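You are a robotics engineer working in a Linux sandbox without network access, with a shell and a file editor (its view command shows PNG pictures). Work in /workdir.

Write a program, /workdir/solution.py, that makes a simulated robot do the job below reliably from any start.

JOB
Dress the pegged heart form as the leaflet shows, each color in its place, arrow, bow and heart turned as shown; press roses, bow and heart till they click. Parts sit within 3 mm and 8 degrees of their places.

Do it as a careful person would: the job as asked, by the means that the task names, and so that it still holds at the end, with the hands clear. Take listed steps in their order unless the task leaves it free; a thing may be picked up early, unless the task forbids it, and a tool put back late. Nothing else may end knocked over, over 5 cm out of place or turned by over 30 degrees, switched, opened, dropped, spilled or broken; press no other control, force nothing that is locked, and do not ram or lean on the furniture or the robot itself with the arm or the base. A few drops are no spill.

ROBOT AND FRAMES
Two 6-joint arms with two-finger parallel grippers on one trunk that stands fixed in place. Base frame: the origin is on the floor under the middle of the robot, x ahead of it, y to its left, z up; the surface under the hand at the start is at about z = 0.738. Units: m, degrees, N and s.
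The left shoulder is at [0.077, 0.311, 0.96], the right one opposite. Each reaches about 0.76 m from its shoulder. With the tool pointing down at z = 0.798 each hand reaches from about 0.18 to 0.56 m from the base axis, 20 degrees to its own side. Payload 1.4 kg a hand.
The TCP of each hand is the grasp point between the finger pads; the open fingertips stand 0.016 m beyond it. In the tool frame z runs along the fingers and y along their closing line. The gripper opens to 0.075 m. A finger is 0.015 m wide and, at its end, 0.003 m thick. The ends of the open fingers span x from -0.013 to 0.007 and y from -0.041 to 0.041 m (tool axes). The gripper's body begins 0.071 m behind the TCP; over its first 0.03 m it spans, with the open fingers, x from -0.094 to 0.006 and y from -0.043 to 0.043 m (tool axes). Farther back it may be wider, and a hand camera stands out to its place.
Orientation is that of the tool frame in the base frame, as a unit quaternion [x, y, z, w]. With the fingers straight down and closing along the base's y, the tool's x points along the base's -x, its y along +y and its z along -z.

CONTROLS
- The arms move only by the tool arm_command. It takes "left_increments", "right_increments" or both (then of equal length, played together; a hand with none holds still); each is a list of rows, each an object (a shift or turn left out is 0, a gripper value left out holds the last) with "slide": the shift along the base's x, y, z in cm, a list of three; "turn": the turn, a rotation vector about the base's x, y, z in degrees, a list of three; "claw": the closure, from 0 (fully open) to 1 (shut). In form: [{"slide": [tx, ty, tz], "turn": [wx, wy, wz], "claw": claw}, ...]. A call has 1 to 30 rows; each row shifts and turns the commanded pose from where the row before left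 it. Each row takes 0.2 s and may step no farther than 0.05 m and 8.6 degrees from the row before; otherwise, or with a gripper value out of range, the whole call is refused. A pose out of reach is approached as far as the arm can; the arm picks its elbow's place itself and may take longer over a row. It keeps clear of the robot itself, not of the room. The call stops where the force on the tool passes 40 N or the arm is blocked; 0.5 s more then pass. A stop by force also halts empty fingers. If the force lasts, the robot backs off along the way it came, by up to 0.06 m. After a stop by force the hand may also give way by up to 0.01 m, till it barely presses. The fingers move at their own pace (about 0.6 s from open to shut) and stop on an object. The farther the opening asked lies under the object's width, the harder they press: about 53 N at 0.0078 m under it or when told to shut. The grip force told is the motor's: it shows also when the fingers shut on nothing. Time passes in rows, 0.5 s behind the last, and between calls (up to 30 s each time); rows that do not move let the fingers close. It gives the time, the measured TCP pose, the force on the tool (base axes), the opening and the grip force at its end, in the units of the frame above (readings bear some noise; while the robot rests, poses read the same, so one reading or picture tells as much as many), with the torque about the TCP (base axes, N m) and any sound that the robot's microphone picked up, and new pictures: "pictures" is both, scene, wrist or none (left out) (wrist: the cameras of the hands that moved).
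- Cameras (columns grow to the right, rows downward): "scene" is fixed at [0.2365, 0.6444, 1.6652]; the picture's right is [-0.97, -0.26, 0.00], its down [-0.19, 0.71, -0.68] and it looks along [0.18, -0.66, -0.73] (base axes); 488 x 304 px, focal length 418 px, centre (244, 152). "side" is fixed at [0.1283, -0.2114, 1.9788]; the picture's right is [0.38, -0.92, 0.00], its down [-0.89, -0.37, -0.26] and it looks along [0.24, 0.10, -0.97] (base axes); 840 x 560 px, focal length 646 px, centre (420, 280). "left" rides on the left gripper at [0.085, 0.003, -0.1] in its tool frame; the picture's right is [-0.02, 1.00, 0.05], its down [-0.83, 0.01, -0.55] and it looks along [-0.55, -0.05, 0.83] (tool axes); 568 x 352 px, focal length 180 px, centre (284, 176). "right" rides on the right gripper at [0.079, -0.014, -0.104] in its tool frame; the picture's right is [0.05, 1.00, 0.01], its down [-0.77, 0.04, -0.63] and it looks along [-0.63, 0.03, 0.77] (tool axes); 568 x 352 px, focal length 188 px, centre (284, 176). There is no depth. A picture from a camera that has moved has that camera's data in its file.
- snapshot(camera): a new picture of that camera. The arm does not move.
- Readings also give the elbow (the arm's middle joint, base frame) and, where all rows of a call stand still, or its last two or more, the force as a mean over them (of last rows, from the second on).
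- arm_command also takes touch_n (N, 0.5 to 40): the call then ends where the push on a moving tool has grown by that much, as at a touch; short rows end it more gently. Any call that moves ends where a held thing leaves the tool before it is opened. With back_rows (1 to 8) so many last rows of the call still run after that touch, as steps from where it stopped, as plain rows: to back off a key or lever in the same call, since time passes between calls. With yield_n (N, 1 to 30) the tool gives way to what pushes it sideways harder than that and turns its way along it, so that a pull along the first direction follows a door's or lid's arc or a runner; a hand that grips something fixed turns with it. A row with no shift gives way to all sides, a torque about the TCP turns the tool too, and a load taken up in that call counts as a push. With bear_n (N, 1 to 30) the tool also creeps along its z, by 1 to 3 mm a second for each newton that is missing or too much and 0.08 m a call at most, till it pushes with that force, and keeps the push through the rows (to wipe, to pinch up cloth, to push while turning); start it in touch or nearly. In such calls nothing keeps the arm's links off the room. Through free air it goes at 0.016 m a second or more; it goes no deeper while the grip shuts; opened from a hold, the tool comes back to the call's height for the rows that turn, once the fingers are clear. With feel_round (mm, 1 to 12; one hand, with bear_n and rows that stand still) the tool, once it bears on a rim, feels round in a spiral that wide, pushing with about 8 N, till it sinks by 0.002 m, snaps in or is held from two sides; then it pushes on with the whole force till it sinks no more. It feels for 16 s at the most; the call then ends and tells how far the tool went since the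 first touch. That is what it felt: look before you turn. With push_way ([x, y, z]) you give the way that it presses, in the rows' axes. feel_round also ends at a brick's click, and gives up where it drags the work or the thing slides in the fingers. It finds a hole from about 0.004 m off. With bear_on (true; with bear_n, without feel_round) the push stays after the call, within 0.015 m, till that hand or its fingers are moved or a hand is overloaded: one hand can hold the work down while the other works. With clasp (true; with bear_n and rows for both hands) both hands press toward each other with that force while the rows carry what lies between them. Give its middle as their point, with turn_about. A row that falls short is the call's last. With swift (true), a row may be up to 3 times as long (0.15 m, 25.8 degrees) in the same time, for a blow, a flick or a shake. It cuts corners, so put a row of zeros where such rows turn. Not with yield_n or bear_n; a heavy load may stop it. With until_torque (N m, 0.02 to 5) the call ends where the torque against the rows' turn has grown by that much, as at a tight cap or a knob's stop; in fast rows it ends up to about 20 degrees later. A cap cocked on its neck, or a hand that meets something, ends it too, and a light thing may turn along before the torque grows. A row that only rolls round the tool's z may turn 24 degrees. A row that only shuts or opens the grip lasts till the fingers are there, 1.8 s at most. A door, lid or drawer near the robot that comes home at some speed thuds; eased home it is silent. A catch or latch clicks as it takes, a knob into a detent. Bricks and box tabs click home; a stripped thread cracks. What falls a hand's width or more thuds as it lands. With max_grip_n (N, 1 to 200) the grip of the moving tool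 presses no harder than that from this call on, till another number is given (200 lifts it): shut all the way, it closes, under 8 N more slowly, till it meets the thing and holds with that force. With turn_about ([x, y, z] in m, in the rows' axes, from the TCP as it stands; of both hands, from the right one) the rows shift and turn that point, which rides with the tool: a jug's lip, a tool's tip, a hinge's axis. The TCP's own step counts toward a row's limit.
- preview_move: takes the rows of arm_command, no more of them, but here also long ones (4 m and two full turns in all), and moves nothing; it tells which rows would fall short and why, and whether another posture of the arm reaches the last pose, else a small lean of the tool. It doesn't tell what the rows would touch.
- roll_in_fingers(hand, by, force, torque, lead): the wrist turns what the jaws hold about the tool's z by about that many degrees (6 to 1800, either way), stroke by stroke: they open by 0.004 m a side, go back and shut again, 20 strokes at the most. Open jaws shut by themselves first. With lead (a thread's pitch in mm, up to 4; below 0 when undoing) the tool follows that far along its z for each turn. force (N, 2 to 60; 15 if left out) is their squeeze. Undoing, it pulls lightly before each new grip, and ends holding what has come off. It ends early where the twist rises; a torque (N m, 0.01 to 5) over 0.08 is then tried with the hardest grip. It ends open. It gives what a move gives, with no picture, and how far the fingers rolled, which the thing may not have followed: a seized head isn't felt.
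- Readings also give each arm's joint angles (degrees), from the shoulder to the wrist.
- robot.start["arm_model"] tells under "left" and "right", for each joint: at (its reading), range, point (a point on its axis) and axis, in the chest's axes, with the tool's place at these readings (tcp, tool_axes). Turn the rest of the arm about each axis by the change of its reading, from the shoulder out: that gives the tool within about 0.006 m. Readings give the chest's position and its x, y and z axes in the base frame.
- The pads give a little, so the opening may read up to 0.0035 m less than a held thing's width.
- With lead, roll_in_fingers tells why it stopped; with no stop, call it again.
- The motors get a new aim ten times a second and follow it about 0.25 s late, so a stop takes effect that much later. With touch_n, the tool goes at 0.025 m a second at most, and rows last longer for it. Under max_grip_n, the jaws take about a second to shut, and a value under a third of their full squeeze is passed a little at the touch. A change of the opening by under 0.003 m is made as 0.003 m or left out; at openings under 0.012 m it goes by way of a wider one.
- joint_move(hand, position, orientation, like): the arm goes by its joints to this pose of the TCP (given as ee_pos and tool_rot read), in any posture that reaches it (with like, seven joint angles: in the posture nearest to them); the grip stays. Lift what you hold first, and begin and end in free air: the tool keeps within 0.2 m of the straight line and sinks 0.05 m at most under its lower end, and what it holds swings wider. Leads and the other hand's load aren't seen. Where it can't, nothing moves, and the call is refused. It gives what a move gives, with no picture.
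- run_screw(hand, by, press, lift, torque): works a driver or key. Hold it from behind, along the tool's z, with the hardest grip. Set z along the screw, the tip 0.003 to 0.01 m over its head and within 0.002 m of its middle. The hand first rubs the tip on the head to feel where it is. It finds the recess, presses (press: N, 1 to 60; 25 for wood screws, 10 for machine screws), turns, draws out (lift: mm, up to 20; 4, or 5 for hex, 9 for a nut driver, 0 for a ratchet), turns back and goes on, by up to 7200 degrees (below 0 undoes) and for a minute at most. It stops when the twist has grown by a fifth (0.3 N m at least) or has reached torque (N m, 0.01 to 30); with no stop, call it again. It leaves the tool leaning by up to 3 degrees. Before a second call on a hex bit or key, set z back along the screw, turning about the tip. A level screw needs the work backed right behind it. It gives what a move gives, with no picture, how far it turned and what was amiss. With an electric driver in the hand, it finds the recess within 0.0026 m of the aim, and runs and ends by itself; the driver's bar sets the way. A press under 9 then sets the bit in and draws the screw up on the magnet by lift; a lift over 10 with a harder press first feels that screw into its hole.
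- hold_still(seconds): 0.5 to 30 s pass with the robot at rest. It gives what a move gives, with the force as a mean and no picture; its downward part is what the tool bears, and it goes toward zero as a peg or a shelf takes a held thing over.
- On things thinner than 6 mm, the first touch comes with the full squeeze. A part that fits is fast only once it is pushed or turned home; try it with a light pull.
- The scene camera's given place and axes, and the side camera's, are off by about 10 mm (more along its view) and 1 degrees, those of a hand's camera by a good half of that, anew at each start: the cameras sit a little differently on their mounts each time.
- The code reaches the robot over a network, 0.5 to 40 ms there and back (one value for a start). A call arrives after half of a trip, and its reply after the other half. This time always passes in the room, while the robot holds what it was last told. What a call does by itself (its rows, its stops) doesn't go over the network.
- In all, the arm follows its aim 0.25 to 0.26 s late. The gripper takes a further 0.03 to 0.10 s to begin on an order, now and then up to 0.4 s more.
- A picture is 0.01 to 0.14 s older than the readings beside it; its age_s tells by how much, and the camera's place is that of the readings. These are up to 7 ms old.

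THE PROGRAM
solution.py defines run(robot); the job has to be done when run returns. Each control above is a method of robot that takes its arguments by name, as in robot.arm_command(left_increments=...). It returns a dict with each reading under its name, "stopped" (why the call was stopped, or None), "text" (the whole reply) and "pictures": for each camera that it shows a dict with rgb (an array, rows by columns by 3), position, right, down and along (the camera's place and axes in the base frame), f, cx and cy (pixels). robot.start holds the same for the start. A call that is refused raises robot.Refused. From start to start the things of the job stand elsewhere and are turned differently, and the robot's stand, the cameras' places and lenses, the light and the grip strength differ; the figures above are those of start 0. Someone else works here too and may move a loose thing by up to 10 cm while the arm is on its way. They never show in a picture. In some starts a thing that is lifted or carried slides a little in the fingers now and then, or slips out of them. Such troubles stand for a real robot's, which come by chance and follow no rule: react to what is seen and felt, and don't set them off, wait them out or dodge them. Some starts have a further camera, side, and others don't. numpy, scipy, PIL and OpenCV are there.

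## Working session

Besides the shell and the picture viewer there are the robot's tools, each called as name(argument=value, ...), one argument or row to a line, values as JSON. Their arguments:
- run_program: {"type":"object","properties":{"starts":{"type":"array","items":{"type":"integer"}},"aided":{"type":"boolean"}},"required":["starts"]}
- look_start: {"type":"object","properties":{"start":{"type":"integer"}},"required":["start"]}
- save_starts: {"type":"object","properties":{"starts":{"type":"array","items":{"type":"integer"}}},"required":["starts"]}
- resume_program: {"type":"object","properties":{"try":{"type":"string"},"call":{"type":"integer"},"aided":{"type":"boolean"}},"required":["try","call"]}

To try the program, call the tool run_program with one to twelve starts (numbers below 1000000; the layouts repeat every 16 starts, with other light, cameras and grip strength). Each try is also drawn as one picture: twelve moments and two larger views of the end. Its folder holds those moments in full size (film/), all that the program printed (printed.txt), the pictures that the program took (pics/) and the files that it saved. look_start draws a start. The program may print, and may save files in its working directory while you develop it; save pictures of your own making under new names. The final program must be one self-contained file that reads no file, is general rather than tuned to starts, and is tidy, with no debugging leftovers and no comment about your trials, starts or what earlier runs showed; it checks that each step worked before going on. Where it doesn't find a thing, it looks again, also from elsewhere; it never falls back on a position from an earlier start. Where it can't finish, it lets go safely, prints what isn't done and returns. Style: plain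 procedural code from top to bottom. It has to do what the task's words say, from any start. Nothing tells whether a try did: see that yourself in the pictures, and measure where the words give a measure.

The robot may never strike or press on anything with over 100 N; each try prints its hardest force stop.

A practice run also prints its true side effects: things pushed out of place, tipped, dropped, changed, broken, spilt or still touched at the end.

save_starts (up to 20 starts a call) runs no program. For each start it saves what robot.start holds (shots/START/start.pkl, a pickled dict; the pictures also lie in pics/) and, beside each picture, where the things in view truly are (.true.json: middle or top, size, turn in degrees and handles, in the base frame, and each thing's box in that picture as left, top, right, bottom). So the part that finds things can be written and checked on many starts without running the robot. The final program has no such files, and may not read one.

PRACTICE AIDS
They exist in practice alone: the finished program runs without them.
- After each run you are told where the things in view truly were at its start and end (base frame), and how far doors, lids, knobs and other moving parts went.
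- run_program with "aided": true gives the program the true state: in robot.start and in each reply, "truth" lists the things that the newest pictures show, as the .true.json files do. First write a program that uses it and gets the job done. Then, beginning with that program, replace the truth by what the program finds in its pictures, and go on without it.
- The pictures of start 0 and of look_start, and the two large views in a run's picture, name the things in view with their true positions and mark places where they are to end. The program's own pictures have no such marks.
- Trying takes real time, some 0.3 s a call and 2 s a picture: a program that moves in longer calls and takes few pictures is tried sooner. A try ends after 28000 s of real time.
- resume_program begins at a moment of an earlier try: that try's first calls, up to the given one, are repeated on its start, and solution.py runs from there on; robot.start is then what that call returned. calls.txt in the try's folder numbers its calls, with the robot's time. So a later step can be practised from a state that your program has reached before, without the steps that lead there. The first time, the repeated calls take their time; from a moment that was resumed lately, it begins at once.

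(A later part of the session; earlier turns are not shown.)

View /workdir/v/m.png

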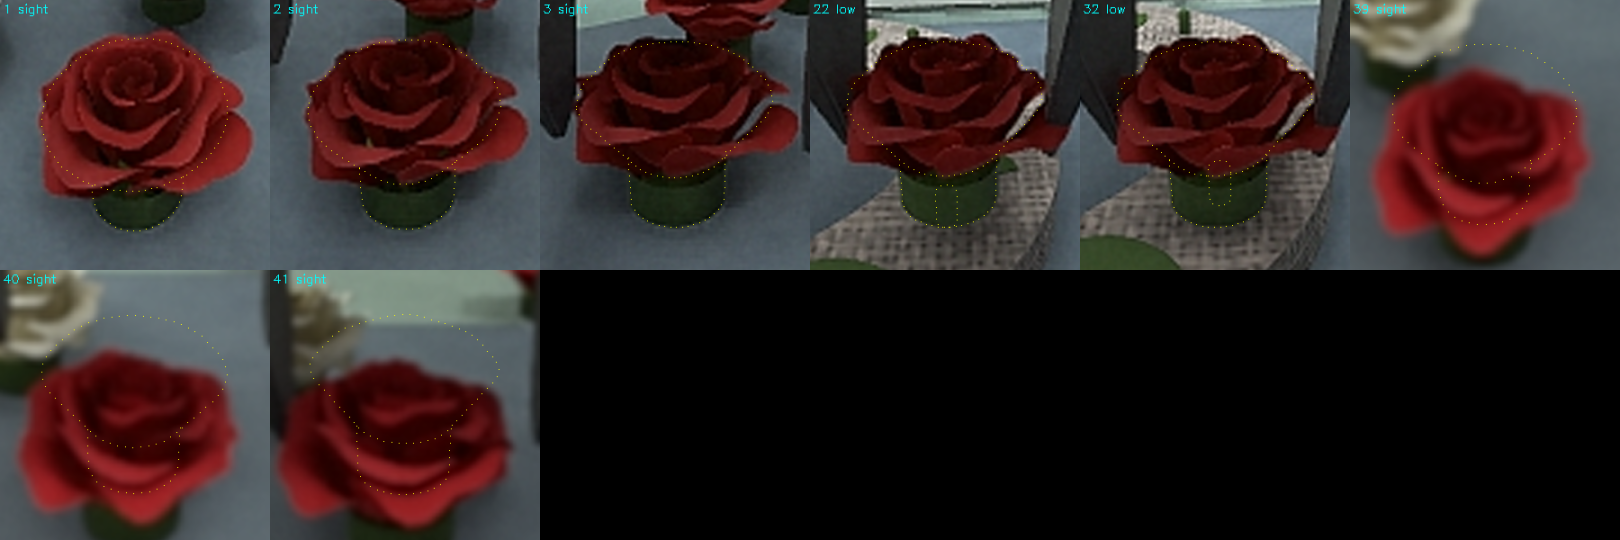

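```bash
cd /workdir && wc -l src/*.py *.py && cat src/10_base.py src/15_shapes.py src/20_arm.py
```

```text
   105 src/10_base.py
    82 src/15_shapes.py
   218 src/20_arm.py
   135 src/25_space.py
   182 src/30_vision.py
   140 src/40_calib.py
    70 src/45_survey.py
    53 src/50_parts.py
    97 src/60_plan.py
   122 src/70_handle.py
    16 a1.py
     7 build.py
    22 c1.py
    29 c2.py
    72 c3.py
    13 c4.py
    17 c5.py
     9 calls.py
    65 dev.py
    21 e1.py
     6 e2.py
    50 e3.py
    11 e4.py
    62 e5.py
    68 e6.py
    83 e7.py
    13 e8.py
     6 ed.py
    30 f0.py
   101 f1.py
    18 f2.py
    38 f3.py
    27 f4.py
    39 fake.py
    12 g0.py
    32 g1.py
    61 g2.py
    30 k0.py
    38 kin.py
     8 leaf.py
    19 leaf2.py
  1195 lib.py
    13 m.py
    10 mont.py
    13 p1.py
    22 p2.py
    11 p3.py
    13 plot.py
  1282 solution.py
    19 t1.py
    14 tr.py
    32 vis.py
  4851 total
"""Dresses the pegged heart form with roses, arrow, bow and heart, as the leaflet shows.

Poses are 4 x 4 matrices in the base frame. Shapes are given in mm for a kit of nominal size;
the size of the kit at hand is measured.
"""
import itertools

import cv2
import numpy as np
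from scipy.optimize import least_squares
from scipy.spatial.transform import Rotation

MM = 0.001
DEG = np.pi / 180
UP = np.array([0.0, 0.0, 1.0])
DOWN = np.diag([-1.0, 1.0, -1.0])
inv = np.linalg.inv
norm = np.linalg.norm


# ---------------------------------------------------------------- geometry

def spin(axis, angle):
    """Rotation matrix about the x (0), y (1) or z (2) axis."""
    c, s = np.cos(angle), np.sin(angle)
    if axis == 0:
        return np.array([[1, 0, 0], [0, c, -s], [0, s, c]])
    if axis == 1:
        return np.array([[c, 0, s], [0, 1, 0], [-s, 0, c]])
    return np.array([[c, -s, 0], [s, c, 0], [0, 0, 1]])


def frame(point, rotation=np.eye(3)):
    pose = np.eye(4)
    pose[:3, :3] = rotation
    pose[:3, 3] = point
    return pose


def rotation_of(vector):
    return cv2.Rodrigues(np.array(vector, float))[0]


def vector_of(rotation):
    return Rotation.from_matrix(rotation).as_rotvec()


def twist(change):
    """Pose from a shift and a rotation vector."""
    return frame(change[:3], rotation_of(change[3:6]))


def nudged(pose, change):
    """The pose shifted along, and turned about its own origin round, the base axes."""
    return frame(pose[:3, 3] + change[:3], rotation_of(change[3:6]) @ pose[:3, :3])


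def between(start, end):
    """The change that nudges one pose to another."""
    return np.r_[end[:3, 3] - start[:3, 3], vector_of(end[:3, :3] @ start[:3, :3].T)]


def raised(pose, height):
    return frame(pose[:3, 3] + height * UP, pose[:3, :3])


def carry(pose, points):
    return np.asarray(points) @ pose[:3, :3].T + pose[:3, 3]


def heading(pose):
    return np.arctan2(pose[1, 0], pose[0, 0])


def lean(pose):
    return np.arccos(np.clip(pose[2, 2], -1, 1))


def wrap(angle):
    return (angle + np.pi) % (2 * np.pi) - np.pi


def unit(vectors):
    return vectors / (norm(vectors, axis=-1, keepdims=True) + 1e-12)


def jacobian(function, x, step=1e-5):
    value = function(x)
    return value, np.array([(function(x + step * e) - value) / step for e in np.eye(len(x))]).T


def circle(radius, centre=(0, 0), count=24):
    angles = np.arange(count) * 2 * np.pi / count
    return np.c_[np.cos(angles), np.sin(angles)] * radius + centre


def layers(outline, *heights):
    """Copies of a flat outline at the given heights."""
    return np.vstack([np.c_[outline, np.full(len(outline), float(z))] for z in heights])


def turned(*profile):
    """Corners of a round body, from its radii and their heights."""
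    return np.vstack([layers(circle(radius), height) for radius, height in profile])


# ---------------------------------------------------------------- the kit

# The form's frame lies in its top face, with y from the tip to the lobes. Leaves (x, y, slant) and pegs
# run anticlockwise from the tip.
RIGHT_LEAVES = np.array([[20.1, -100.6, -31.3], [60.3, -60.4, -59.2], [99.9, -19.5, -29.6], [125.2, 28.2, -26.5],
                         [117.4, 79.4, 43.6], [77.2, 112.1, 58.0], [25.5, 109.5, -52.4]])
LEAVES = np.vstack([RIGHT_LEAVES, RIGHT_LEAVES[::-1] * [-1, 1, -1]])
RIGHT_PEGS = np.array([[0, -120.6], [40.2, -80.4], [80.4, -40.2], [119.3, 1.1], [131.2, 55.3], [103.6, 103.5],
                       [50.8, 120.8], [0, 98.4]])
PEGS = np.vstack([RIGHT_PEGS, RIGHT_PEGS[6:0:-1] * [-1, 1]])
PEG_RADIUS, PEG_HEIGHT, FORM_HEIGHT = 2.5, 10, 20
LOBE_CENTRE, LOBE_RADIUS, HALF_BAND = np.array([54.9, 43.4]), 77.1, 22.0


def band_line(offset, sweep=115, length=0.98):
    """Points and outward normals along the form's band, that far outside its middle line."""
    angles = np.linspace(-45, sweep, 16) * DEG
    normals = np.c_[np.cos(angles), np.sin(angles)]
    points = LOBE_CENTRE + normals * (LOBE_RADIUS + offset)
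    run = np.linspace(0.05, length, 14)[:, None] * (LOBE_CENTRE[0] + LOBE_RADIUS * normals[0, 0])
    points, normals = np.vstack([points, points[0] - run]), np.vstack([normals, normals[0] + 0 * run])
    return np.vstack([points, points * [-1, 1]]), np.vstack([normals, normals * [-1, 1]])


def form_edges():
    """The edges in the form's top face: for each kind its map's name, points and outward normals."""
    t = np.linspace(-0.75, 0.75, 6)
    points, normals = [], []
    for (x, y, slant), side in itertools.product(LEAVES, (1, -1)):
        turn = spin(2, slant * DEG)[:2, :2]
        points.append(np.c_[16.5 * t, side * 7 * (1 - t * t)] @ turn.T + [x, y])
        normals.append(unit(np.c_[14 * t / 16.5, side + 0 * t]) @ turn.T)
    outer, inner = band_line(HALF_BAND), band_line(-HALF_BAND, 125, 0.85)
    return [("green", layers(np.vstack(points), 0), layers(np.vstack(normals), 0)),
            ("warm", layers(np.vstack([outer[0], inner[0]]), 0), layers(np.vstack([outer[1], -inner[1]]), 0))]


FORM_EDGES = form_edges()

# A part's frame lies in its bottom face, at its hole; the arrow's lies under its peg, with x toward the head.
# Its shape is a list of convex pieces, each with the name of the map in which it stands out.
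HEART_LOBE = np.array([[6, -15.3], [21.9, 0.3], [24.8, 6.4], [25.5, 9.7], [25.2, 13.1], [24, 16.3], [22, 19.2],
                       [19.2, 21.4], [16, 22.7], [12.5, 22.9], [9.2, 22.1], [6.2, 20.5], [3.8, 18.4], [2, 15.8],
                       [0, 9.7], [0, -15.3]])
BOW_LOOP = np.array([[9.9, 5.3], [28.3, 6.6], [32.6, 2.7], [34.4, -11.7], [29.2, -18.2], [7.8, -4.8]])
BOW_TAIL = np.array([[9.1, -7.5], [25.1, -39.9], [16.7, -36.5], [13.2, -44.5], [2.1, -11.4]])
FEATHER = np.array([[-156.4, 0], [-168.3, 19.4], [-139.7, 19.4], [-127.8, 8.2], [-127.8, 0]])
SHAFT = np.linspace(-127.8, 132.2, 9)
ARROW_TOP, ARROW_HOLES = 11.7, np.array([[116.0, 0], [-116.0, 0]])
SHAPES = {
    "rose": [("dark green", turned((11.5, 0), (11.5, 14.1))),
             ("pale", turned((11.5, 14.1), (21.7, 28.6), (17.6, 33.2), (7, 38)))],
    "heart": [("red", layers(outline, 0, 15))
              for outline in (HEART_LOBE, HEART_LOBE * [-1, 1], [[6, -15.3], [-6, -15.3], [0, -22.9], [0, 0]])],
    "bow": [("teal", turned((8.6, 0), (10.5, 12), (9.9, 17), (7, 21.5)))]
    + [("teal", layers(BOW_LOOP * [side, 1], 0.4, 16.8)) for side in (1, -1)]
    + [("teal", layers(BOW_TAIL[corners] * [side, 1], 1.8, 2.6))
       for side in (1, -1) for corners in ([0, 1, 2, 4], [0, 2, 3, 4])],
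    "arrow": [("pale", layers([[a, 8.2], [b, 8.2], [a, -8.2], [b, -8.2]], ARROW_TOP)) for a, b in zip(SHAFT, SHAFT[1:])]
    + [("pale", layers(outline, ARROW_TOP))
       for outline in (FEATHER, FEATHER * [1, -1], [[132.2, 20.2], [132.2, -20.2], [168.2, 0]])]
    + [("dark", layers(circle(2.8, hole), ARROW_TOP + 0.01)) for hole in ARROW_HOLES]}

# The room that a part takes, as round-ended bars: the two ends, the radius, bottom and top.
BULK = {"rose": [((0, 0), (0, 0), 12, 0, 38), ((0, 0), (0, 0), 18, 16, 36), ((0, 0), (0, 0), 22.5, 22, 33)],
        "heart": [((-12, 10), (12, 10), 13.5, 0, 15), ((0, -11), (0, 0), 12, 0, 15)],
        "bow": [((-22, -5), (22, -5), 13, 0, 17), ((0, 0), (0, 0), 10.5, 0, 22), ((-13, -32), (13, -32), 12, 0, 2.5)],
        "arrow": [((-160, 0), (160, 0), 8.2, 0, 12), ((-152, 0), (-143, 0), 22, 0, 12), ((142, 0), (142, 0), 21, 0, 12),
                  ((0, 0), (0, 0), 2.5, 0, 21)],
        "form": [(a, b, HALF_BAND, -FORM_HEIGHT, 0) for a, b in zip(PEGS, np.roll(PEGS, 1, 0))]
        + [(peg, peg, PEG_RADIUS, 0, PEG_HEIGHT) for peg in PEGS]}

TABLE_HEIGHT, BOARD_THICKNESS = 0.738, 8.7 * MM    # the first is only a guess to begin the measuring with

# The leaflet's steps: which part goes where in the form's frame (x, y, z in mm, turn).
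ARROW_RUN, ARROW_MIDDLE = PEGS[4] - PEGS[12], (PEGS[4] + PEGS[12]) / 2
STEPS = [(colour + " rose", (*PEGS[peg], 0, 0))
         for colour, pegs in (("red", (3, 11, 0)), ("cream", (5, 9, 1, 13)), ("pink", (6, 8, 2, 10))) for peg in pegs]
STEPS += [("arrow", (*ARROW_MIDDLE, 0, np.arctan2(ARROW_RUN[1], ARROW_RUN[0]))), ("bow", (*PEGS[7], 0, 0)),
          ("heart", (*ARROW_MIDDLE, ARROW_TOP, 0))]


# ---------------------------------------------------------------- arms

LINKS = np.array([[0, 0, 0], [20, 0, 0], [0, 0, 264], [245, 0, 60], [0, 0, -74], [0, 0, 0]]) * MM
AXES = (2, 1, 1, 1, 0, 2)
WRIST_TO_TCP = np.array([44, 0, 166.3]) * MM
LOWEST = np.array([-140, -88, -72, -178, -88, -118]) * DEG
HIGHEST = np.array([140, 118, 85, -2, 88, 118]) * DEG
FRICTION = np.array([0.35, 1.05, 1.1, 0.8, 0.5, 0.6]) * DEG        # by how much a joint trails its aim
BACKLASH = np.array([0.17, 0.09, 0.03, 0.05, 0.12, 0.07]) * DEG    # by how much a link trails its motor
FLEX = np.array([0, 0.06, 0.15, 0.3, 0.17, 0]) * DEG               # per N m of the arm's own weight
STIFFNESS = np.array([80, 80, 80, 10, 10, 10])                     # N m for each radian off the aim
OPENING = 75 * MM


def chain(arm, joints):
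    """Tool pose, joint places and joint axes of the ideal arm."""
    point, rotation, places, axes = arm["base"], np.eye(3), [], []
    for link, axis, angle in zip(LINKS, AXES, joints):
        point = point + rotation @ link
        rotation = rotation @ spin(axis, angle)
        places.append(point)
        axes.append(rotation[:, axis])
    rotation = rotation @ DOWN
    return frame(point + rotation @ WRIST_TO_TCP, rotation), np.array(places), np.array(axes)


def stance_of(arm, pose):
    """A tool pose as the arm's swing, the wrist's reach and height, and its pitch, yaw and roll."""
    wrist = pose[:3, 3] - pose[:3, :3] @ WRIST_TO_TCP - arm["base"]
    swing = np.arctan2(wrist[1], wrist[0])
    m = spin(2, -swing) @ pose[:3, :3] @ DOWN
    pitch = np.arctan2(m[0, 2], m[2, 2])
    reach = np.hypot(wrist[0], wrist[1]) - LINKS[1, 0] - LINKS[4, 2] * np.sin(pitch)
    height = wrist[2] - LINKS[4, 2] * np.cos(pitch)
    return np.array([swing, reach, height, pitch, -np.arcsin(np.clip(m[1, 2], -1, 1)), np.arctan2(m[1, 0], m[1, 1])])


def joints_of(stance):
    """Joint angles of a stance; out of reach, those of the arm stretched toward it."""
    swing, reach, height, pitch, yaw, roll = stance
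    upper, fore = LINKS[2, 2], np.hypot(LINKS[3, 0], LINKS[3, 2])
    bend = np.arccos(np.clip((reach ** 2 + height ** 2 - upper ** 2 - fore ** 2) / (2 * upper * fore), -1, 1))
    shoulder = np.arctan2(reach, height) - np.arctan2(fore * np.sin(bend), upper + fore * np.cos(bend))
    elbow = bend - np.arctan2(LINKS[3, 0], LINKS[3, 2])
    return np.array([swing, shoulder, elbow, pitch - shoulder - elbow, yaw, roll])


def joint_room(joints):
    """How far the joint nearest to an end of its range is from it."""
    return min((joints - LOWEST).min(), (HIGHEST - joints).min())


def weight_torques(arm, joints):
    pose, places, axes = chain(arm, joints)
    middles = np.vstack([(places[1:4] + places[2:5]) / 2, places[4] + 0.055 * pose[:3, 2]])
    borne = np.array([1.3, 1.0, 0.45, 1.0]) * 9.8 * (np.arange(6)[:, None] <= np.array([1, 2, 3, 5]))
    lever = borne @ middles - borne.sum(1)[:, None] * places
    return axes[:, 1] * lever[:, 0] - axes[:, 0] * lever[:, 1]


def joint_errors(arm, joints, slack, errors):
    return errors[:6] + (FLEX + np.r_[0, errors[9:13], 0]) * weight_torques(arm, joints) - BACKLASH * slack


def true_pose(arm, joints, slack=0.0, errors=None):
    """Where the tool truly is at these readings, by the arm's measured errors."""
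    errors = arm["errors"] if errors is None else errors
    pose = chain(arm, joints + joint_errors(arm, joints, slack, errors))[0]
    pose[:3, 3] += errors[6:9]
    return pose


def readings_for(arm, pose):
    """The joint readings at which the tool truly has this pose."""
    joints = joints_of(stance_of(arm, frame(pose[:3, 3] - arm["errors"][6:9], pose[:3, :3])))
    return joints - joint_errors(arm, joints, 0.0, arm["errors"])


def motion_matrix(arm, joints, point):
    """Shift of a point that rides with the tool, and the tool's turn, for a turn of each joint."""
    _, places, axes = chain(arm, joints)
    return np.vstack([np.cross(axes, point - places).T, axes.T])


def take_readings(arm, reply):
    name = arm["name"]
    signs = [-1, 1, 1, 1, 1, 1] if name == "left" else [1, 1, 1, 1, -1, -1]
    joints = (np.delete(reply[name + "_joint angles"], 2) - [0, 0, 90, 90, 90, 0]) * DEG * signs
    read = frame(reply[name + "_ee_pos"], Rotation.from_quat(reply[name + "_tool_rot"]).as_matrix())
    chest = frame(reply["chest position"], Rotation.from_matrix(np.transpose(reply["chest axes"])).as_matrix())
    read = frame(arm["chest"]) @ inv(chest) @ read
    pose = chain(arm, joints)[0]
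    weights = np.repeat([5.0, 0.5], 3)
    system = np.vstack([weights[:, None] * motion_matrix(arm, joints, pose[:3, 3]), np.eye(6)])
    joints = joints + np.linalg.lstsq(system, np.r_[weights * between(pose, read), np.zeros(6)], rcond=None)[0]
    arm["slack"] = np.clip(arm["slack"] + (joints - arm.get("joints", joints)) / BACKLASH, -1, 1)
    arm.update(joints=joints, width=reply[name + "_gripper_width"], force=np.array(reply[name + "_ft_force"]))
    arm["pose"] = true_pose(arm, joints, arm["slack"])
    if arm["load"]:
        arm["load"]["pose"] = arm["pose"] @ arm["grip"]
    arm["picture"] = reply.get("pictures", {}).get(name)
    arm["clicks"] += "snap" in reply["text"] or "click" in reply["text"]


def new_arm(robot, name):
    start = robot.start
    foot = start["arm_model"][name]["point"][0]
    arm = dict(robot=robot, name=name, side=1 if name == "left" else -1, errors=np.zeros(13), slack=np.zeros(6),
               base=np.array(start["chest position"]) + [foot[0], foot[1], 0], chest=start["chest position"],
               clicks=0, load=None)
    take_readings(arm, start)
    picture = arm["picture"]
    axes = Rotation.from_matrix(np.array([picture["right"], picture["down"], picture["along"]]).T).as_matrix()
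    arm["mount"] = inv(chain(arm, arm["joints"])[0]) @ frame(picture["position"], axes)
    arm["aim"] = arm["joints"].copy()
    return arm


def rows_for(arm, aims):
    """Rows that take the commanded pose through these joint aims."""
    rows, last = [], arm["aim"]
    for aim in aims:
        for count in itertools.count(1):
            poses = [chain(arm, last + (aim - last) * i / count)[0] for i in range(count + 1)]
            steps = [between(a, b) for a, b in zip(poses, poses[1:])]
            if all(norm(step[:3]) < 0.048 and norm(step[3:]) < 8.4 * DEG for step in steps):
                break
        rows += [dict(slide=(step[:3] * 100).tolist(), turn=(step[3:] / DEG).tolist()) for step in steps]
        last = aim
    return rows


def command(arm, aims, width=None, rest=0, picture=False, **options):
    """Plays joint aims, then rests for some rows. A stop of the robot is raised."""
    aims = [np.clip(aim, LOWEST + 0.3 * DEG, HIGHEST - 0.3 * DEG) for aim in aims]
    rows = rows_for(arm, aims) + [{} for _ in range(rest)]
    if width is not None:
        rows[0]["claw"] = float(np.clip(1 - width / OPENING, 0, 1))
    for first in range(0, len(rows), 30):
        if picture and first + 30 >= len(rows):
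            options["pictures"] = "wrist"
        reply = arm["robot"].arm_command(**{arm["name"] + "_increments": rows[first:first + 30]}, **options)
        take_readings(arm, reply)
        if reply["stopped"]:
            arm["aim"] = arm["joints"].copy()
            raise RuntimeError(reply["stopped"])
    if aims:
        arm["aim"] = aims[-1]


def reset_aim(arm):
    """Makes the commanded pose known again after a stop or a detour. Needs free air."""
    aim = np.clip(arm["joints"], LOWEST + DEG, HIGHEST - DEG)
    pose = chain(arm, aim)[0]
    try:
        take_readings(arm, arm["robot"].joint_move(hand=arm["name"], position=pose[:3, 3].tolist(),
                                                   orientation=Rotation.from_matrix(pose[:3, :3]).as_quat().tolist()))
        arm["aim lost"] = False
    except arm["robot"].Refused:
        arm["aim lost"] = True
    arm["aim"] = aim


def follow(arm, path, **options):
    """Goes through joint readings, aiming each joint ahead by what its friction holds back."""
    aims, last, lead = [], arm["joints"], np.clip(arm["aim"] - arm["joints"], -FRICTION, FRICTION)
    for joints in path:
        lead = np.where(np.abs(joints - last) > 0.05 * DEG, FRICTION * np.sign(joints - last), 0.8 * lead)
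        aims.append(joints + lead)
        last = joints
    return command(arm, aims, **options)


def glide(arm, goal, step=0.012, **options):
    """Takes the tool along a straight line."""
    start = arm["pose"]
    change = between(start, goal)
    count = int(max(norm(change[:3]) / step, norm(change[3:]) / (5 * DEG))) + 1
    return follow(arm, [readings_for(arm, nudged(start, change * (i + 1) / count)) for i in range(count)], **options)


def shift_joints(arm, change, lead=FRICTION, **options):
    """Turns some joints a little, and leaves all of them without strain, so that none creeps on."""
    goal = arm["joints"] + change
    command(arm, [goal + np.sign(change) * lead] * 3 + [goal], **options)


def wrist_change(arm, grip, goal, lever, way):
    """The wrist's turns that put a frame which rides with the tool on the line through a goal, and its heading right.

    The line runs along the given way, or else as the shoulder would carry the frame. The heading counts as at the
    end of the lever. Gives the turns, the miss that each of them mends, and by how much the frame rises."""
    pose = arm["pose"] @ grip
    motion, off = motion_matrix(arm, arm["joints"], pose[:3, 3]), between(pose, goal)
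    way = motion[:3, 1] if way is None else way
    misses = np.array([[1, 0, -way[0] / way[2], 0, 0, 0], [0, 1, -way[1] / way[2], 0, 0, 0], [0, 0, 0, 0, 0, lever]])
    effect = misses @ motion * [0, 0, 0, 1, 1, lever > 0]
    change = np.linalg.lstsq(effect, misses @ off, rcond=1e-6)[0]
    return change, np.abs(change) * norm(effect, axis=0), motion[2] @ change


def steer(arm, grip, goal, lever, tolerance, way=None):
    """Lines a frame up with a goal by the wrist alone, whose joints move finely."""
    lead = FRICTION
    for _ in range(9):
        change, misses, rise = wrist_change(arm, grip, goal, lever, way)
        if misses.max() < tolerance:
            return
        lack = goal[2, 3] + 1.5 * MM - (arm["pose"] @ grip)[2, 3] - min(rise, 0)
        if way is None and lack > 0:
            change = np.eye(6)[1] * (lack + 1.5 * MM) / motion_matrix(arm, arm["joints"], goal[:3, 3])[2, 1]
        else:
            change = np.clip(change * (misses > 0.5 * tolerance), -6 * DEG, 6 * DEG)
        before = arm["joints"]
        shift_joints(arm, change, lead)
        lead = np.clip(lead + 0.6 * (change - arm["joints"] + before) * np.sign(change), 0.6 * FRICTION, 2 * FRICTION)
```

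```bash
cd /workdir && cat src/25_space.py src/30_vision.py
```

```text
# ---------------------------------------------------------------- keeping clear

def tool_turn(yaw, tilt=0.0, bank=0.0):
    """The hand pointing down and facing the yaw, with its fingers tilted ahead and banked sideways."""
    return spin(2, yaw) @ spin(0, bank) @ spin(1, -tilt) @ DOWN


def bearing(arm, point):
    return np.arctan2(point[1] - arm["base"][1], point[0] - arm["base"][0])


def block(pose, half_sizes, radius=0.0):
    """An obstacle: a box, widened by a radius along its x and y."""
    return np.r_[inv(pose)[:3].ravel(), half_sizes, radius]


def blocks_of(kind, pose, scale):
    blocks = []
    for a, b, radius, bottom, top in BULK[kind]:
        run, size = np.subtract(b, a), scale * MM
        middle = frame(np.r_[a + run / 2, (bottom + top) / 2] * size, spin(2, np.arctan2(run[1], run[0])))
        blocks.append(block(pose @ middle, np.array([norm(run), 0, top - bottom]) * size / 2, radius * size))
    return blocks


def gaps_to(blocks, balls):
    """For each block, its distance from the nearest ball (x, y, z, radius)."""
    blocks = np.asarray(blocks)
    local = blocks[:, :12].reshape(-1, 3, 4) @ np.c_[balls[:, :3], np.ones(len(balls))].T
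    x, y, z = (np.abs(local) - blocks[:, 12:15, None]).transpose(1, 0, 2)
    flat = np.hypot(x.clip(0), y.clip(0)) + np.maximum(x, y).clip(None, 0) - blocks[:, 15:]
    return (np.hypot(flat.clip(0), z.clip(0)) + np.maximum(flat, z).clip(None, 0) - balls[:, 3]).min(1)


def finger_balls():
    z = np.array([16, 8, 0, -8, -16, -26, -36, -46, -56, -70])
    thick, back = np.interp(-z, [-16, 6, 16, 51, 56], [3, 5, 7, 22, 24]), np.interp(-z, [-16, 31, 65], [-8, -45, -68])
    edge = np.interp(-z, [31, 72], [3, 24])
    corners = [(8 + 0 * z, 0 * z), (8 + 0 * z, thick), (back, 0 * z), (back, edge), (4 + back / 2, (thick + edge) / 2)]
    return np.vstack([np.c_[x, y, z, 0 * z] for x, y in corners]) * MM


FINGER = finger_balls()
PALM = np.array([[x, y, -91, 20] for x in (-14, -44, -74) for y in (-34, 0, 34)]
                + [[-44, 0, -130, 32], [-44, 0, -166, 45], [20, 0, -112, 12], [50, 0, -108, 12]]) * MM


def arm_balls(arm, joints, width):
    """The arm and its hand as balls."""
    pose = true_pose(arm, joints)
    finger = FINGER + [0, width / 2, 0, 0]
    hand = np.vstack([finger, finger * [1, -1, 1, 1], PALM, np.r_[arm["mount"][:3, 3], 20 * MM]])
    _, shoulder, elbow, wrist = chain(arm, joints)[1][:4]
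    limbs = np.vstack([np.linspace(shoulder, elbow, 5)[3:], np.linspace(elbow, wrist, 5)[1:]])
    return np.vstack([np.c_[carry(pose, hand[:, :3]), hand[:, 3]], np.c_[limbs, np.full(len(limbs), 50 * MM)]])


def part_balls(kind, pose, scale):
    """Points on a part's surface."""
    points = np.vstack([layers(circle(radius, centre, 8), bottom, top) for a, b, radius, bottom, top in BULK[kind]
                        for centre in np.linspace(a, b, 1 + int(norm(np.subtract(a, b)) / 20))])
    return np.c_[carry(pose, points * scale * MM), np.zeros(len(points))]


def obstacles(world, arm, apart_from=()):
    """All that an arm has to keep clear of."""
    other = world["arms"]["left" if arm["name"] == "right" else "right"]
    chest = (arm["base"] + other["base"]) / 2
    blocks = [block(frame([0, 0, world["table"] - 0.5]), [2, 2, 0.5]),
              block(frame(chest - [0.06, 0, 0.13]), [0.16, 0.435, 0.036]),
              block(frame(chest - [0.06, 0, 0]), [0, 0, 1], 0.04)] + world["furniture"]
    blocks += [block(frame(each["base"] - [0, 0, 0.03]), [0, 0, 0.08], 0.05) for each in (arm, other)]
    if not any(thing is other for thing in apart_from):
        balls = arm_balls(other, other["joints"], other["width"])[2 * len(FINGER):]
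        blocks += [block(frame(ball[:3]), [0, 0, ball[3]], ball[3]) for ball in balls]
        blocks.append(block(other["pose"] @ frame([-0.02, 0, -0.028]), [0.03, 0.055, 0.044]))
    if "scale" in world:
        blocks += blocks_of("form", world["form"], world["scale"])
    for part in world["parts"]:
        if part is not arm["load"] and not any(part is thing for thing in apart_from):
            blocks += blocks_of(part["kind"], part["pose"], world["scale"])
    return np.array(blocks)


def clearance(world, arm, blocks, joints, width):
    balls = arm_balls(arm, joints, width)
    if arm["load"]:
        balls = np.vstack([balls, part_balls(arm["load"]["kind"], true_pose(arm, joints) @ arm["grip"], world["scale"])])
    return gaps_to(blocks, balls).min()


def stance_path(arm, stances):
    """Joint readings, a row apart, along straight lines between stances."""
    path = []
    for a, b in zip(stances, stances[1:]):
        rows = max(np.hypot((b[0] - a[0]) * (max(a[1], b[1]) + 0.05), norm(b[1:3] - a[1:3])) / 0.04,
                   (abs(b[0] - a[0] + b[5] - a[5]) + norm(b[3:5] - a[3:5])) / (7.5 * DEG))
        for share in np.linspace(0, 1, int(np.ceil(rows)) + 1)[1:]:
            stance = a + (b - a) * share
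            stance[1] = min(stance[1], np.sqrt(max(0.5155 ** 2 - stance[2] ** 2, 0)))
            path.append(joints_of(stance))
    return path


def travel(world, arm, goal, width=None, rest=1, **options):
    """Takes the hand through free air to a pose: directly, or else up, across and down."""
    blocks, span = obstacles(world, arm), max(arm["width"], width or 0)
    ends = [stance_of(arm, chain(arm, joints)[0]) for joints in (arm["joints"], readings_for(arm, goal))]
    heights = [pose[2, 3] - world["table"] for pose in (arm["pose"], goal)]
    best = None
    for height, reach in ((0, 1), (0.14, 1), (0.19, 1), (0.19, 0.3), (0.25, 0.25), (0.32, 0.22)):
        above = [end + np.eye(6)[2] * max(height - now, 0) for end, now in zip(ends, heights)]
        drawn_in = [np.r_[end[0], min(end[1], reach), end[2:]] for end in above]
        across = stance_path(arm, [above[0], drawn_in[0], drawn_in[1], above[1]])
        path = stance_path(arm, [ends[0], above[0]]) + across + stance_path(arm, [above[1], ends[1]])
        checks = [joints_of(above[0])] + across
        checks += [(a + b) / 2 for a, b in zip(checks, checks[1:])]
        room = min(clearance(world, arm, blocks, joints, span) for joints in checks)
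        if best is None or room > best[0] + 2 * MM:
            best = room, path
        if room > 0.022:
            break
    path = [arm["joints"]] + best[1]
    if len(path) > 1:
        path.insert(-1, 0.3 * path[-2] + 0.7 * path[-1])
        path.insert(1, 0.6 * path[0] + 0.4 * path[1])
    return follow(arm, path[1:] or path, width=width, rest=rest, **options)


def park(world, arm):
    point = arm["base"] + [0.19, 0.2 * arm["side"], 0.03]
    if norm(arm["pose"][:3, 3] - point) > 0.04:
        travel(world, arm, frame(point, tool_turn(bearing(arm, point))), rest=0)


# ---------------------------------------------------------------- pictures

def project(view, points, camera=None):
    camera = view["camera"] if camera is None else camera
    local = (np.asarray(points) - camera[:3, 3]) @ camera[:3, :3]
    return local[..., :2] / np.maximum(local[..., 2:], 5 * MM) * view["f"] + view["centre"]


def rays(view, pixels):
    flat = (np.asarray(pixels, float) - view["centre"]) / view["f"]
    return np.concatenate([flat, np.ones_like(flat[..., :1])], -1) @ view["camera"][:3, :3].T


def on_level(view, pixels, height):
    """Where the rays through these pixels meet a level plane."""
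    eye, ways = view["camera"][:3, 3], rays(view, pixels)
    return eye + ways * (height - eye[2]) / np.minimum(ways[..., 2:], -1e-3)


def sample(image, pixels):
    """The image's values at these pixels; zero outside it."""
    pixels = np.asarray(pixels, np.float32)
    if not pixels.size:
        return np.zeros(pixels.shape[:-1] + image.shape[2:])
    values = cv2.remap(image, pixels.reshape(len(pixels), -1, 2), None, cv2.INTER_LINEAR)
    return values.reshape(pixels.shape[:-1] + image.shape[2:])


def cover(view, pieces, margin=0):
    """Mask of what convex pieces, given by their corners, hide in the picture."""
    mask = np.zeros(view["rgb"].shape[:2], np.uint8)
    for piece in pieces:
        if ((piece - view["camera"][:3, 3]) @ view["camera"][:3, 2]).max() > 0.02:
            corners = np.clip(project(view, piece), -2000, 2000)
            cv2.fillConvexPoly(mask, cv2.convexHull(np.int32(np.round(corners * 8))), 1, shift=3)
    return cv2.dilate(mask, np.ones((2 * margin + 1,) * 2, np.uint8)) > 0


def gripper_pieces(arm):
    """The gripper as convex pieces in the tool frame."""
    half = arm["width"] / MM / 2
    tip = np.array([[8, 0, 14], [8, 2, 14], [-8, 0, 15], [-45, 0, -31], [8, 7, -15], [8, 0, -23]])
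    root = np.array([[8, 7, -15], [8, 0, -15], [8, 25, -55], [8, 25, -72], [8, 0, -72], [-45, 0, -31],
                     [-68, 0, -65], [-68, 25, -72]])
    pieces = [(piece + [0, half, 0]) * [1, side, 1] for piece in (tip, root) for side in (1, -1)]
    pieces.append(np.array(list(itertools.product((7, -20), (-22 - half, 38 - half), (-65, -78)))))
    pieces.append(np.array(list(itertools.product((-6, -80), (-52, 52), (-71, -113)))
                           + list(itertools.product((-14, -80), (-32, 32), (-170,)))))
    return [piece * [1, -arm["side"], 1] * MM for piece in pieces]


def place_view(view, arm):
    """Sets the camera's pose, and the part of the picture that the gripper leaves free."""
    view["tool"] = true_pose(arm, view["joints"], view["slack"])
    view["camera"] = view["tool"] @ arm["mount"]
    free = ~cover(view, [carry(view["tool"], piece) for piece in view["gripper"]], 2)
    view["free"] = np.pad(free[2:-2, 2:-2], 2).astype(np.float32)


def look(arm):
    """The hand camera's picture at the present pose."""
    if arm["picture"] is None:
        command(arm, [], rest=1, picture=True)
    picture, arm["picture"] = arm["picture"], None
    view = dict(rgb=picture["rgb"], f=picture["f"], centre=np.array([picture["cx"], picture["cy"]]) - 0.5,
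                hand=arm["name"], joints=arm["joints"], slack=arm["slack"], width=arm["width"],
                gripper=gripper_pieces(arm), balance=arm.setdefault("balance", np.ones(3, np.float32)), maps={})
    place_view(view, arm)
    return view


TINTS = {"green": (-0.6, 1, -0.4), "warm": (1, 0, -1), "red": (1, -0.5, -0.5), "teal": (-1, 0.6, 0.4)}


def tint(view, name):
    """Map of how strongly each pixel has a colour, whatever the brightness of the light."""
    if name not in view["maps"]:
        rgb = cv2.GaussianBlur(view["rgb"] * view["balance"], (0, 0), 0.6)
        grey = rgb.mean(2)
        if name == "dark":
            values = -np.log(grey + 40)
        elif name == "dark green":
            values = tint(view, "green") - 0.5 * grey / (cv2.GaussianBlur(grey, (0, 0), 8) + 10)
        elif name == "pale":
            values = tint(view, "red") + 0.5 * grey / (cv2.GaussianBlur(grey, (0, 0), 12) + 10)
        else:
            values = rgb @ np.float32(TINTS[name]) / (cv2.GaussianBlur(grey, (0, 0), 4) + 10)
        view["maps"][name] = values.astype(np.float32)
    return view["maps"][name]


def find_edges(view, name, pixels, normals, reach):
    """Along each normal, the pixel where the map falls most steeply, and by how much it falls."""
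    if not len(pixels):
        return pixels, np.zeros(0)
    offsets = np.arange(-reach - 1.5, reach + 1.6, 0.5)
    values = sample(tint(view, name), pixels[:, None] + offsets[:, None] * normals[:, None])
    falls, offsets = (values[:, :-4] + values[:, 1:-3] - values[:, 3:-1] - values[:, 4:]) / 2, offsets[2:-2]
    peaks = (falls[:, 1:-1] >= falls[:, :-2]) & (falls[:, 1:-1] >= falls[:, 2:])
    best = np.argmax(peaks * falls[:, 1:-1] * (1 - 0.4 * (offsets[1:-1] / (reach + 0.5)) ** 2), 1)
    each = np.arange(len(best))
    before, at, after = falls[each, best], falls[each, best + 1], falls[each, best + 2]
    offset = offsets[best + 1] + np.clip(0.25 * (after - before) / np.maximum(2 * at - before - after, 1e-9), -0.5, 0.5)
    return pixels + offset[:, None] * normals, at * peaks[each, best]


def picture_normals(view, points, tangents):
    """Pixels of edge points, and there the direction to the right of the edge."""
    pixels = project(view, points)
    along = unit(project(view, points + 0.1 * MM * unit(tangents)) - pixels)
    return pixels, np.c_[-along[:, 1], along[:, 0]]


def robust_step(misses, x, spread, noise):
    """Improves x so that the misses (pixels) vanish, disregarding outliers; x is held to zero by its spread.

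    Gives x and the information matrix of the misses."""
    value, slope = jacobian(misses, x)
    slope, scaled, step = slope * spread, x / spread, np.zeros(len(x))
    for width in (4 * noise, 2 * noise, noise, noise):
        weights = 1 / (width ** 2 + (value + slope @ step) ** 2)
        information = slope.T @ (weights[:, None] * slope)
        step = -np.linalg.solve(information + np.eye(len(x)), slope.T @ (weights * value) + scaled)
    return x + step * spread, information / np.outer(spread, spread)


def silhouette(view, pieces, pose, spacing=2.0):
    """Points on the visible outline of convex pieces: for each piece its map's name, the points, their normals."""
    hulls = []
    for name, corners in pieces:
        placed = carry(pose, corners)
        depth = (placed - view["camera"][:3, 3]) @ view["camera"][:3, 2]
        if depth.min() > 0.02:
            pixels = project(view, placed)
            order = cv2.convexHull(pixels.astype(np.float32), returnPoints=False)[:, 0]
            sides = np.roll(pixels[order], -1, 0) - pixels[order]
            hulls.append(dict(name=name, corners=corners[order], pixels=pixels[order], lengths=norm(sides, axis=1),
                              normals=unit(np.c_[sides[:, 1], -sides[:, 0]]),
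                              distance=norm(placed.mean(0) - view["camera"][:3, 3])))
    outlines = []
    for hull in hulls:
        ends = np.cumsum(hull["lengths"])
        along = np.arange(spacing / 2, ends[-1], max(spacing, ends[-1] / 150))
        side = np.searchsorted(ends, along)
        share = ((ends[side] - along) / hull["lengths"][side])[:, None]
        points = share * hull["corners"][side] + (1 - share) * np.roll(hull["corners"], -1, 0)[side]
        normals = hull["normals"][side]
        outside = project(view, carry(pose, points)) + 1.5 * normals
        seen = np.ones(len(points), bool)
        for other in hulls:
            if other is not hull and (other["name"] == hull["name"] or other["distance"] < hull["distance"]):
                seen &= (outside @ other["normals"].T - (other["pixels"] * other["normals"]).sum(1)).max(1) > 0
        outlines.append((hull["name"], points[seen], normals[seen]))
    return outlines


def fit_edges(views, edges, pose, pivot, spread, reaches):
    """Lays a thing's edges on pictures, by shifting and turning it in the frame of the pivot.

    edges(view, pose) gives each kind of edge: its map's name, its points, and their normals in the picture, which are
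    the shorter the less they count. Gives the pose, its information matrix, how many points fit, and of how many."""
    change, lever = np.zeros(6), inv(pivot) @ pose
    for reach in reaches:
        placed, matches, tried = pivot @ twist(change) @ lever, [], 0
        for view in views:
            for name, points, normals in edges(view, placed):
                pixels, across = project(view, carry(placed, points)), unit(normals)
                seen = sample(view["free"], pixels[:, None] + across[:, None] * [[-1], [1]]).min(1) > 0.9
                found, fall = find_edges(view, name, pixels[seen], across[seen], reach)
                matches.append((view, *np.hsplit(np.c_[points[seen], found, normals[seen]][fall > 0.06], [3, 5])))
                tried += seen.sum()
        if tried < 8:
            return pose, np.zeros((6, 6)), 0, 8

        def misses(x):
            moved = pivot @ twist(x) @ lever
            return np.concatenate([((project(view, carry(moved, points)) - found) * normals).sum(1)
                                   for view, points, found, normals in matches])
        change, information = robust_step(misses, change, spread, max(0.4, reach / 5))
    return pivot @ twist(change) @ lever, information, (np.abs(misses(change)) < 0.75).sum(), tried
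```

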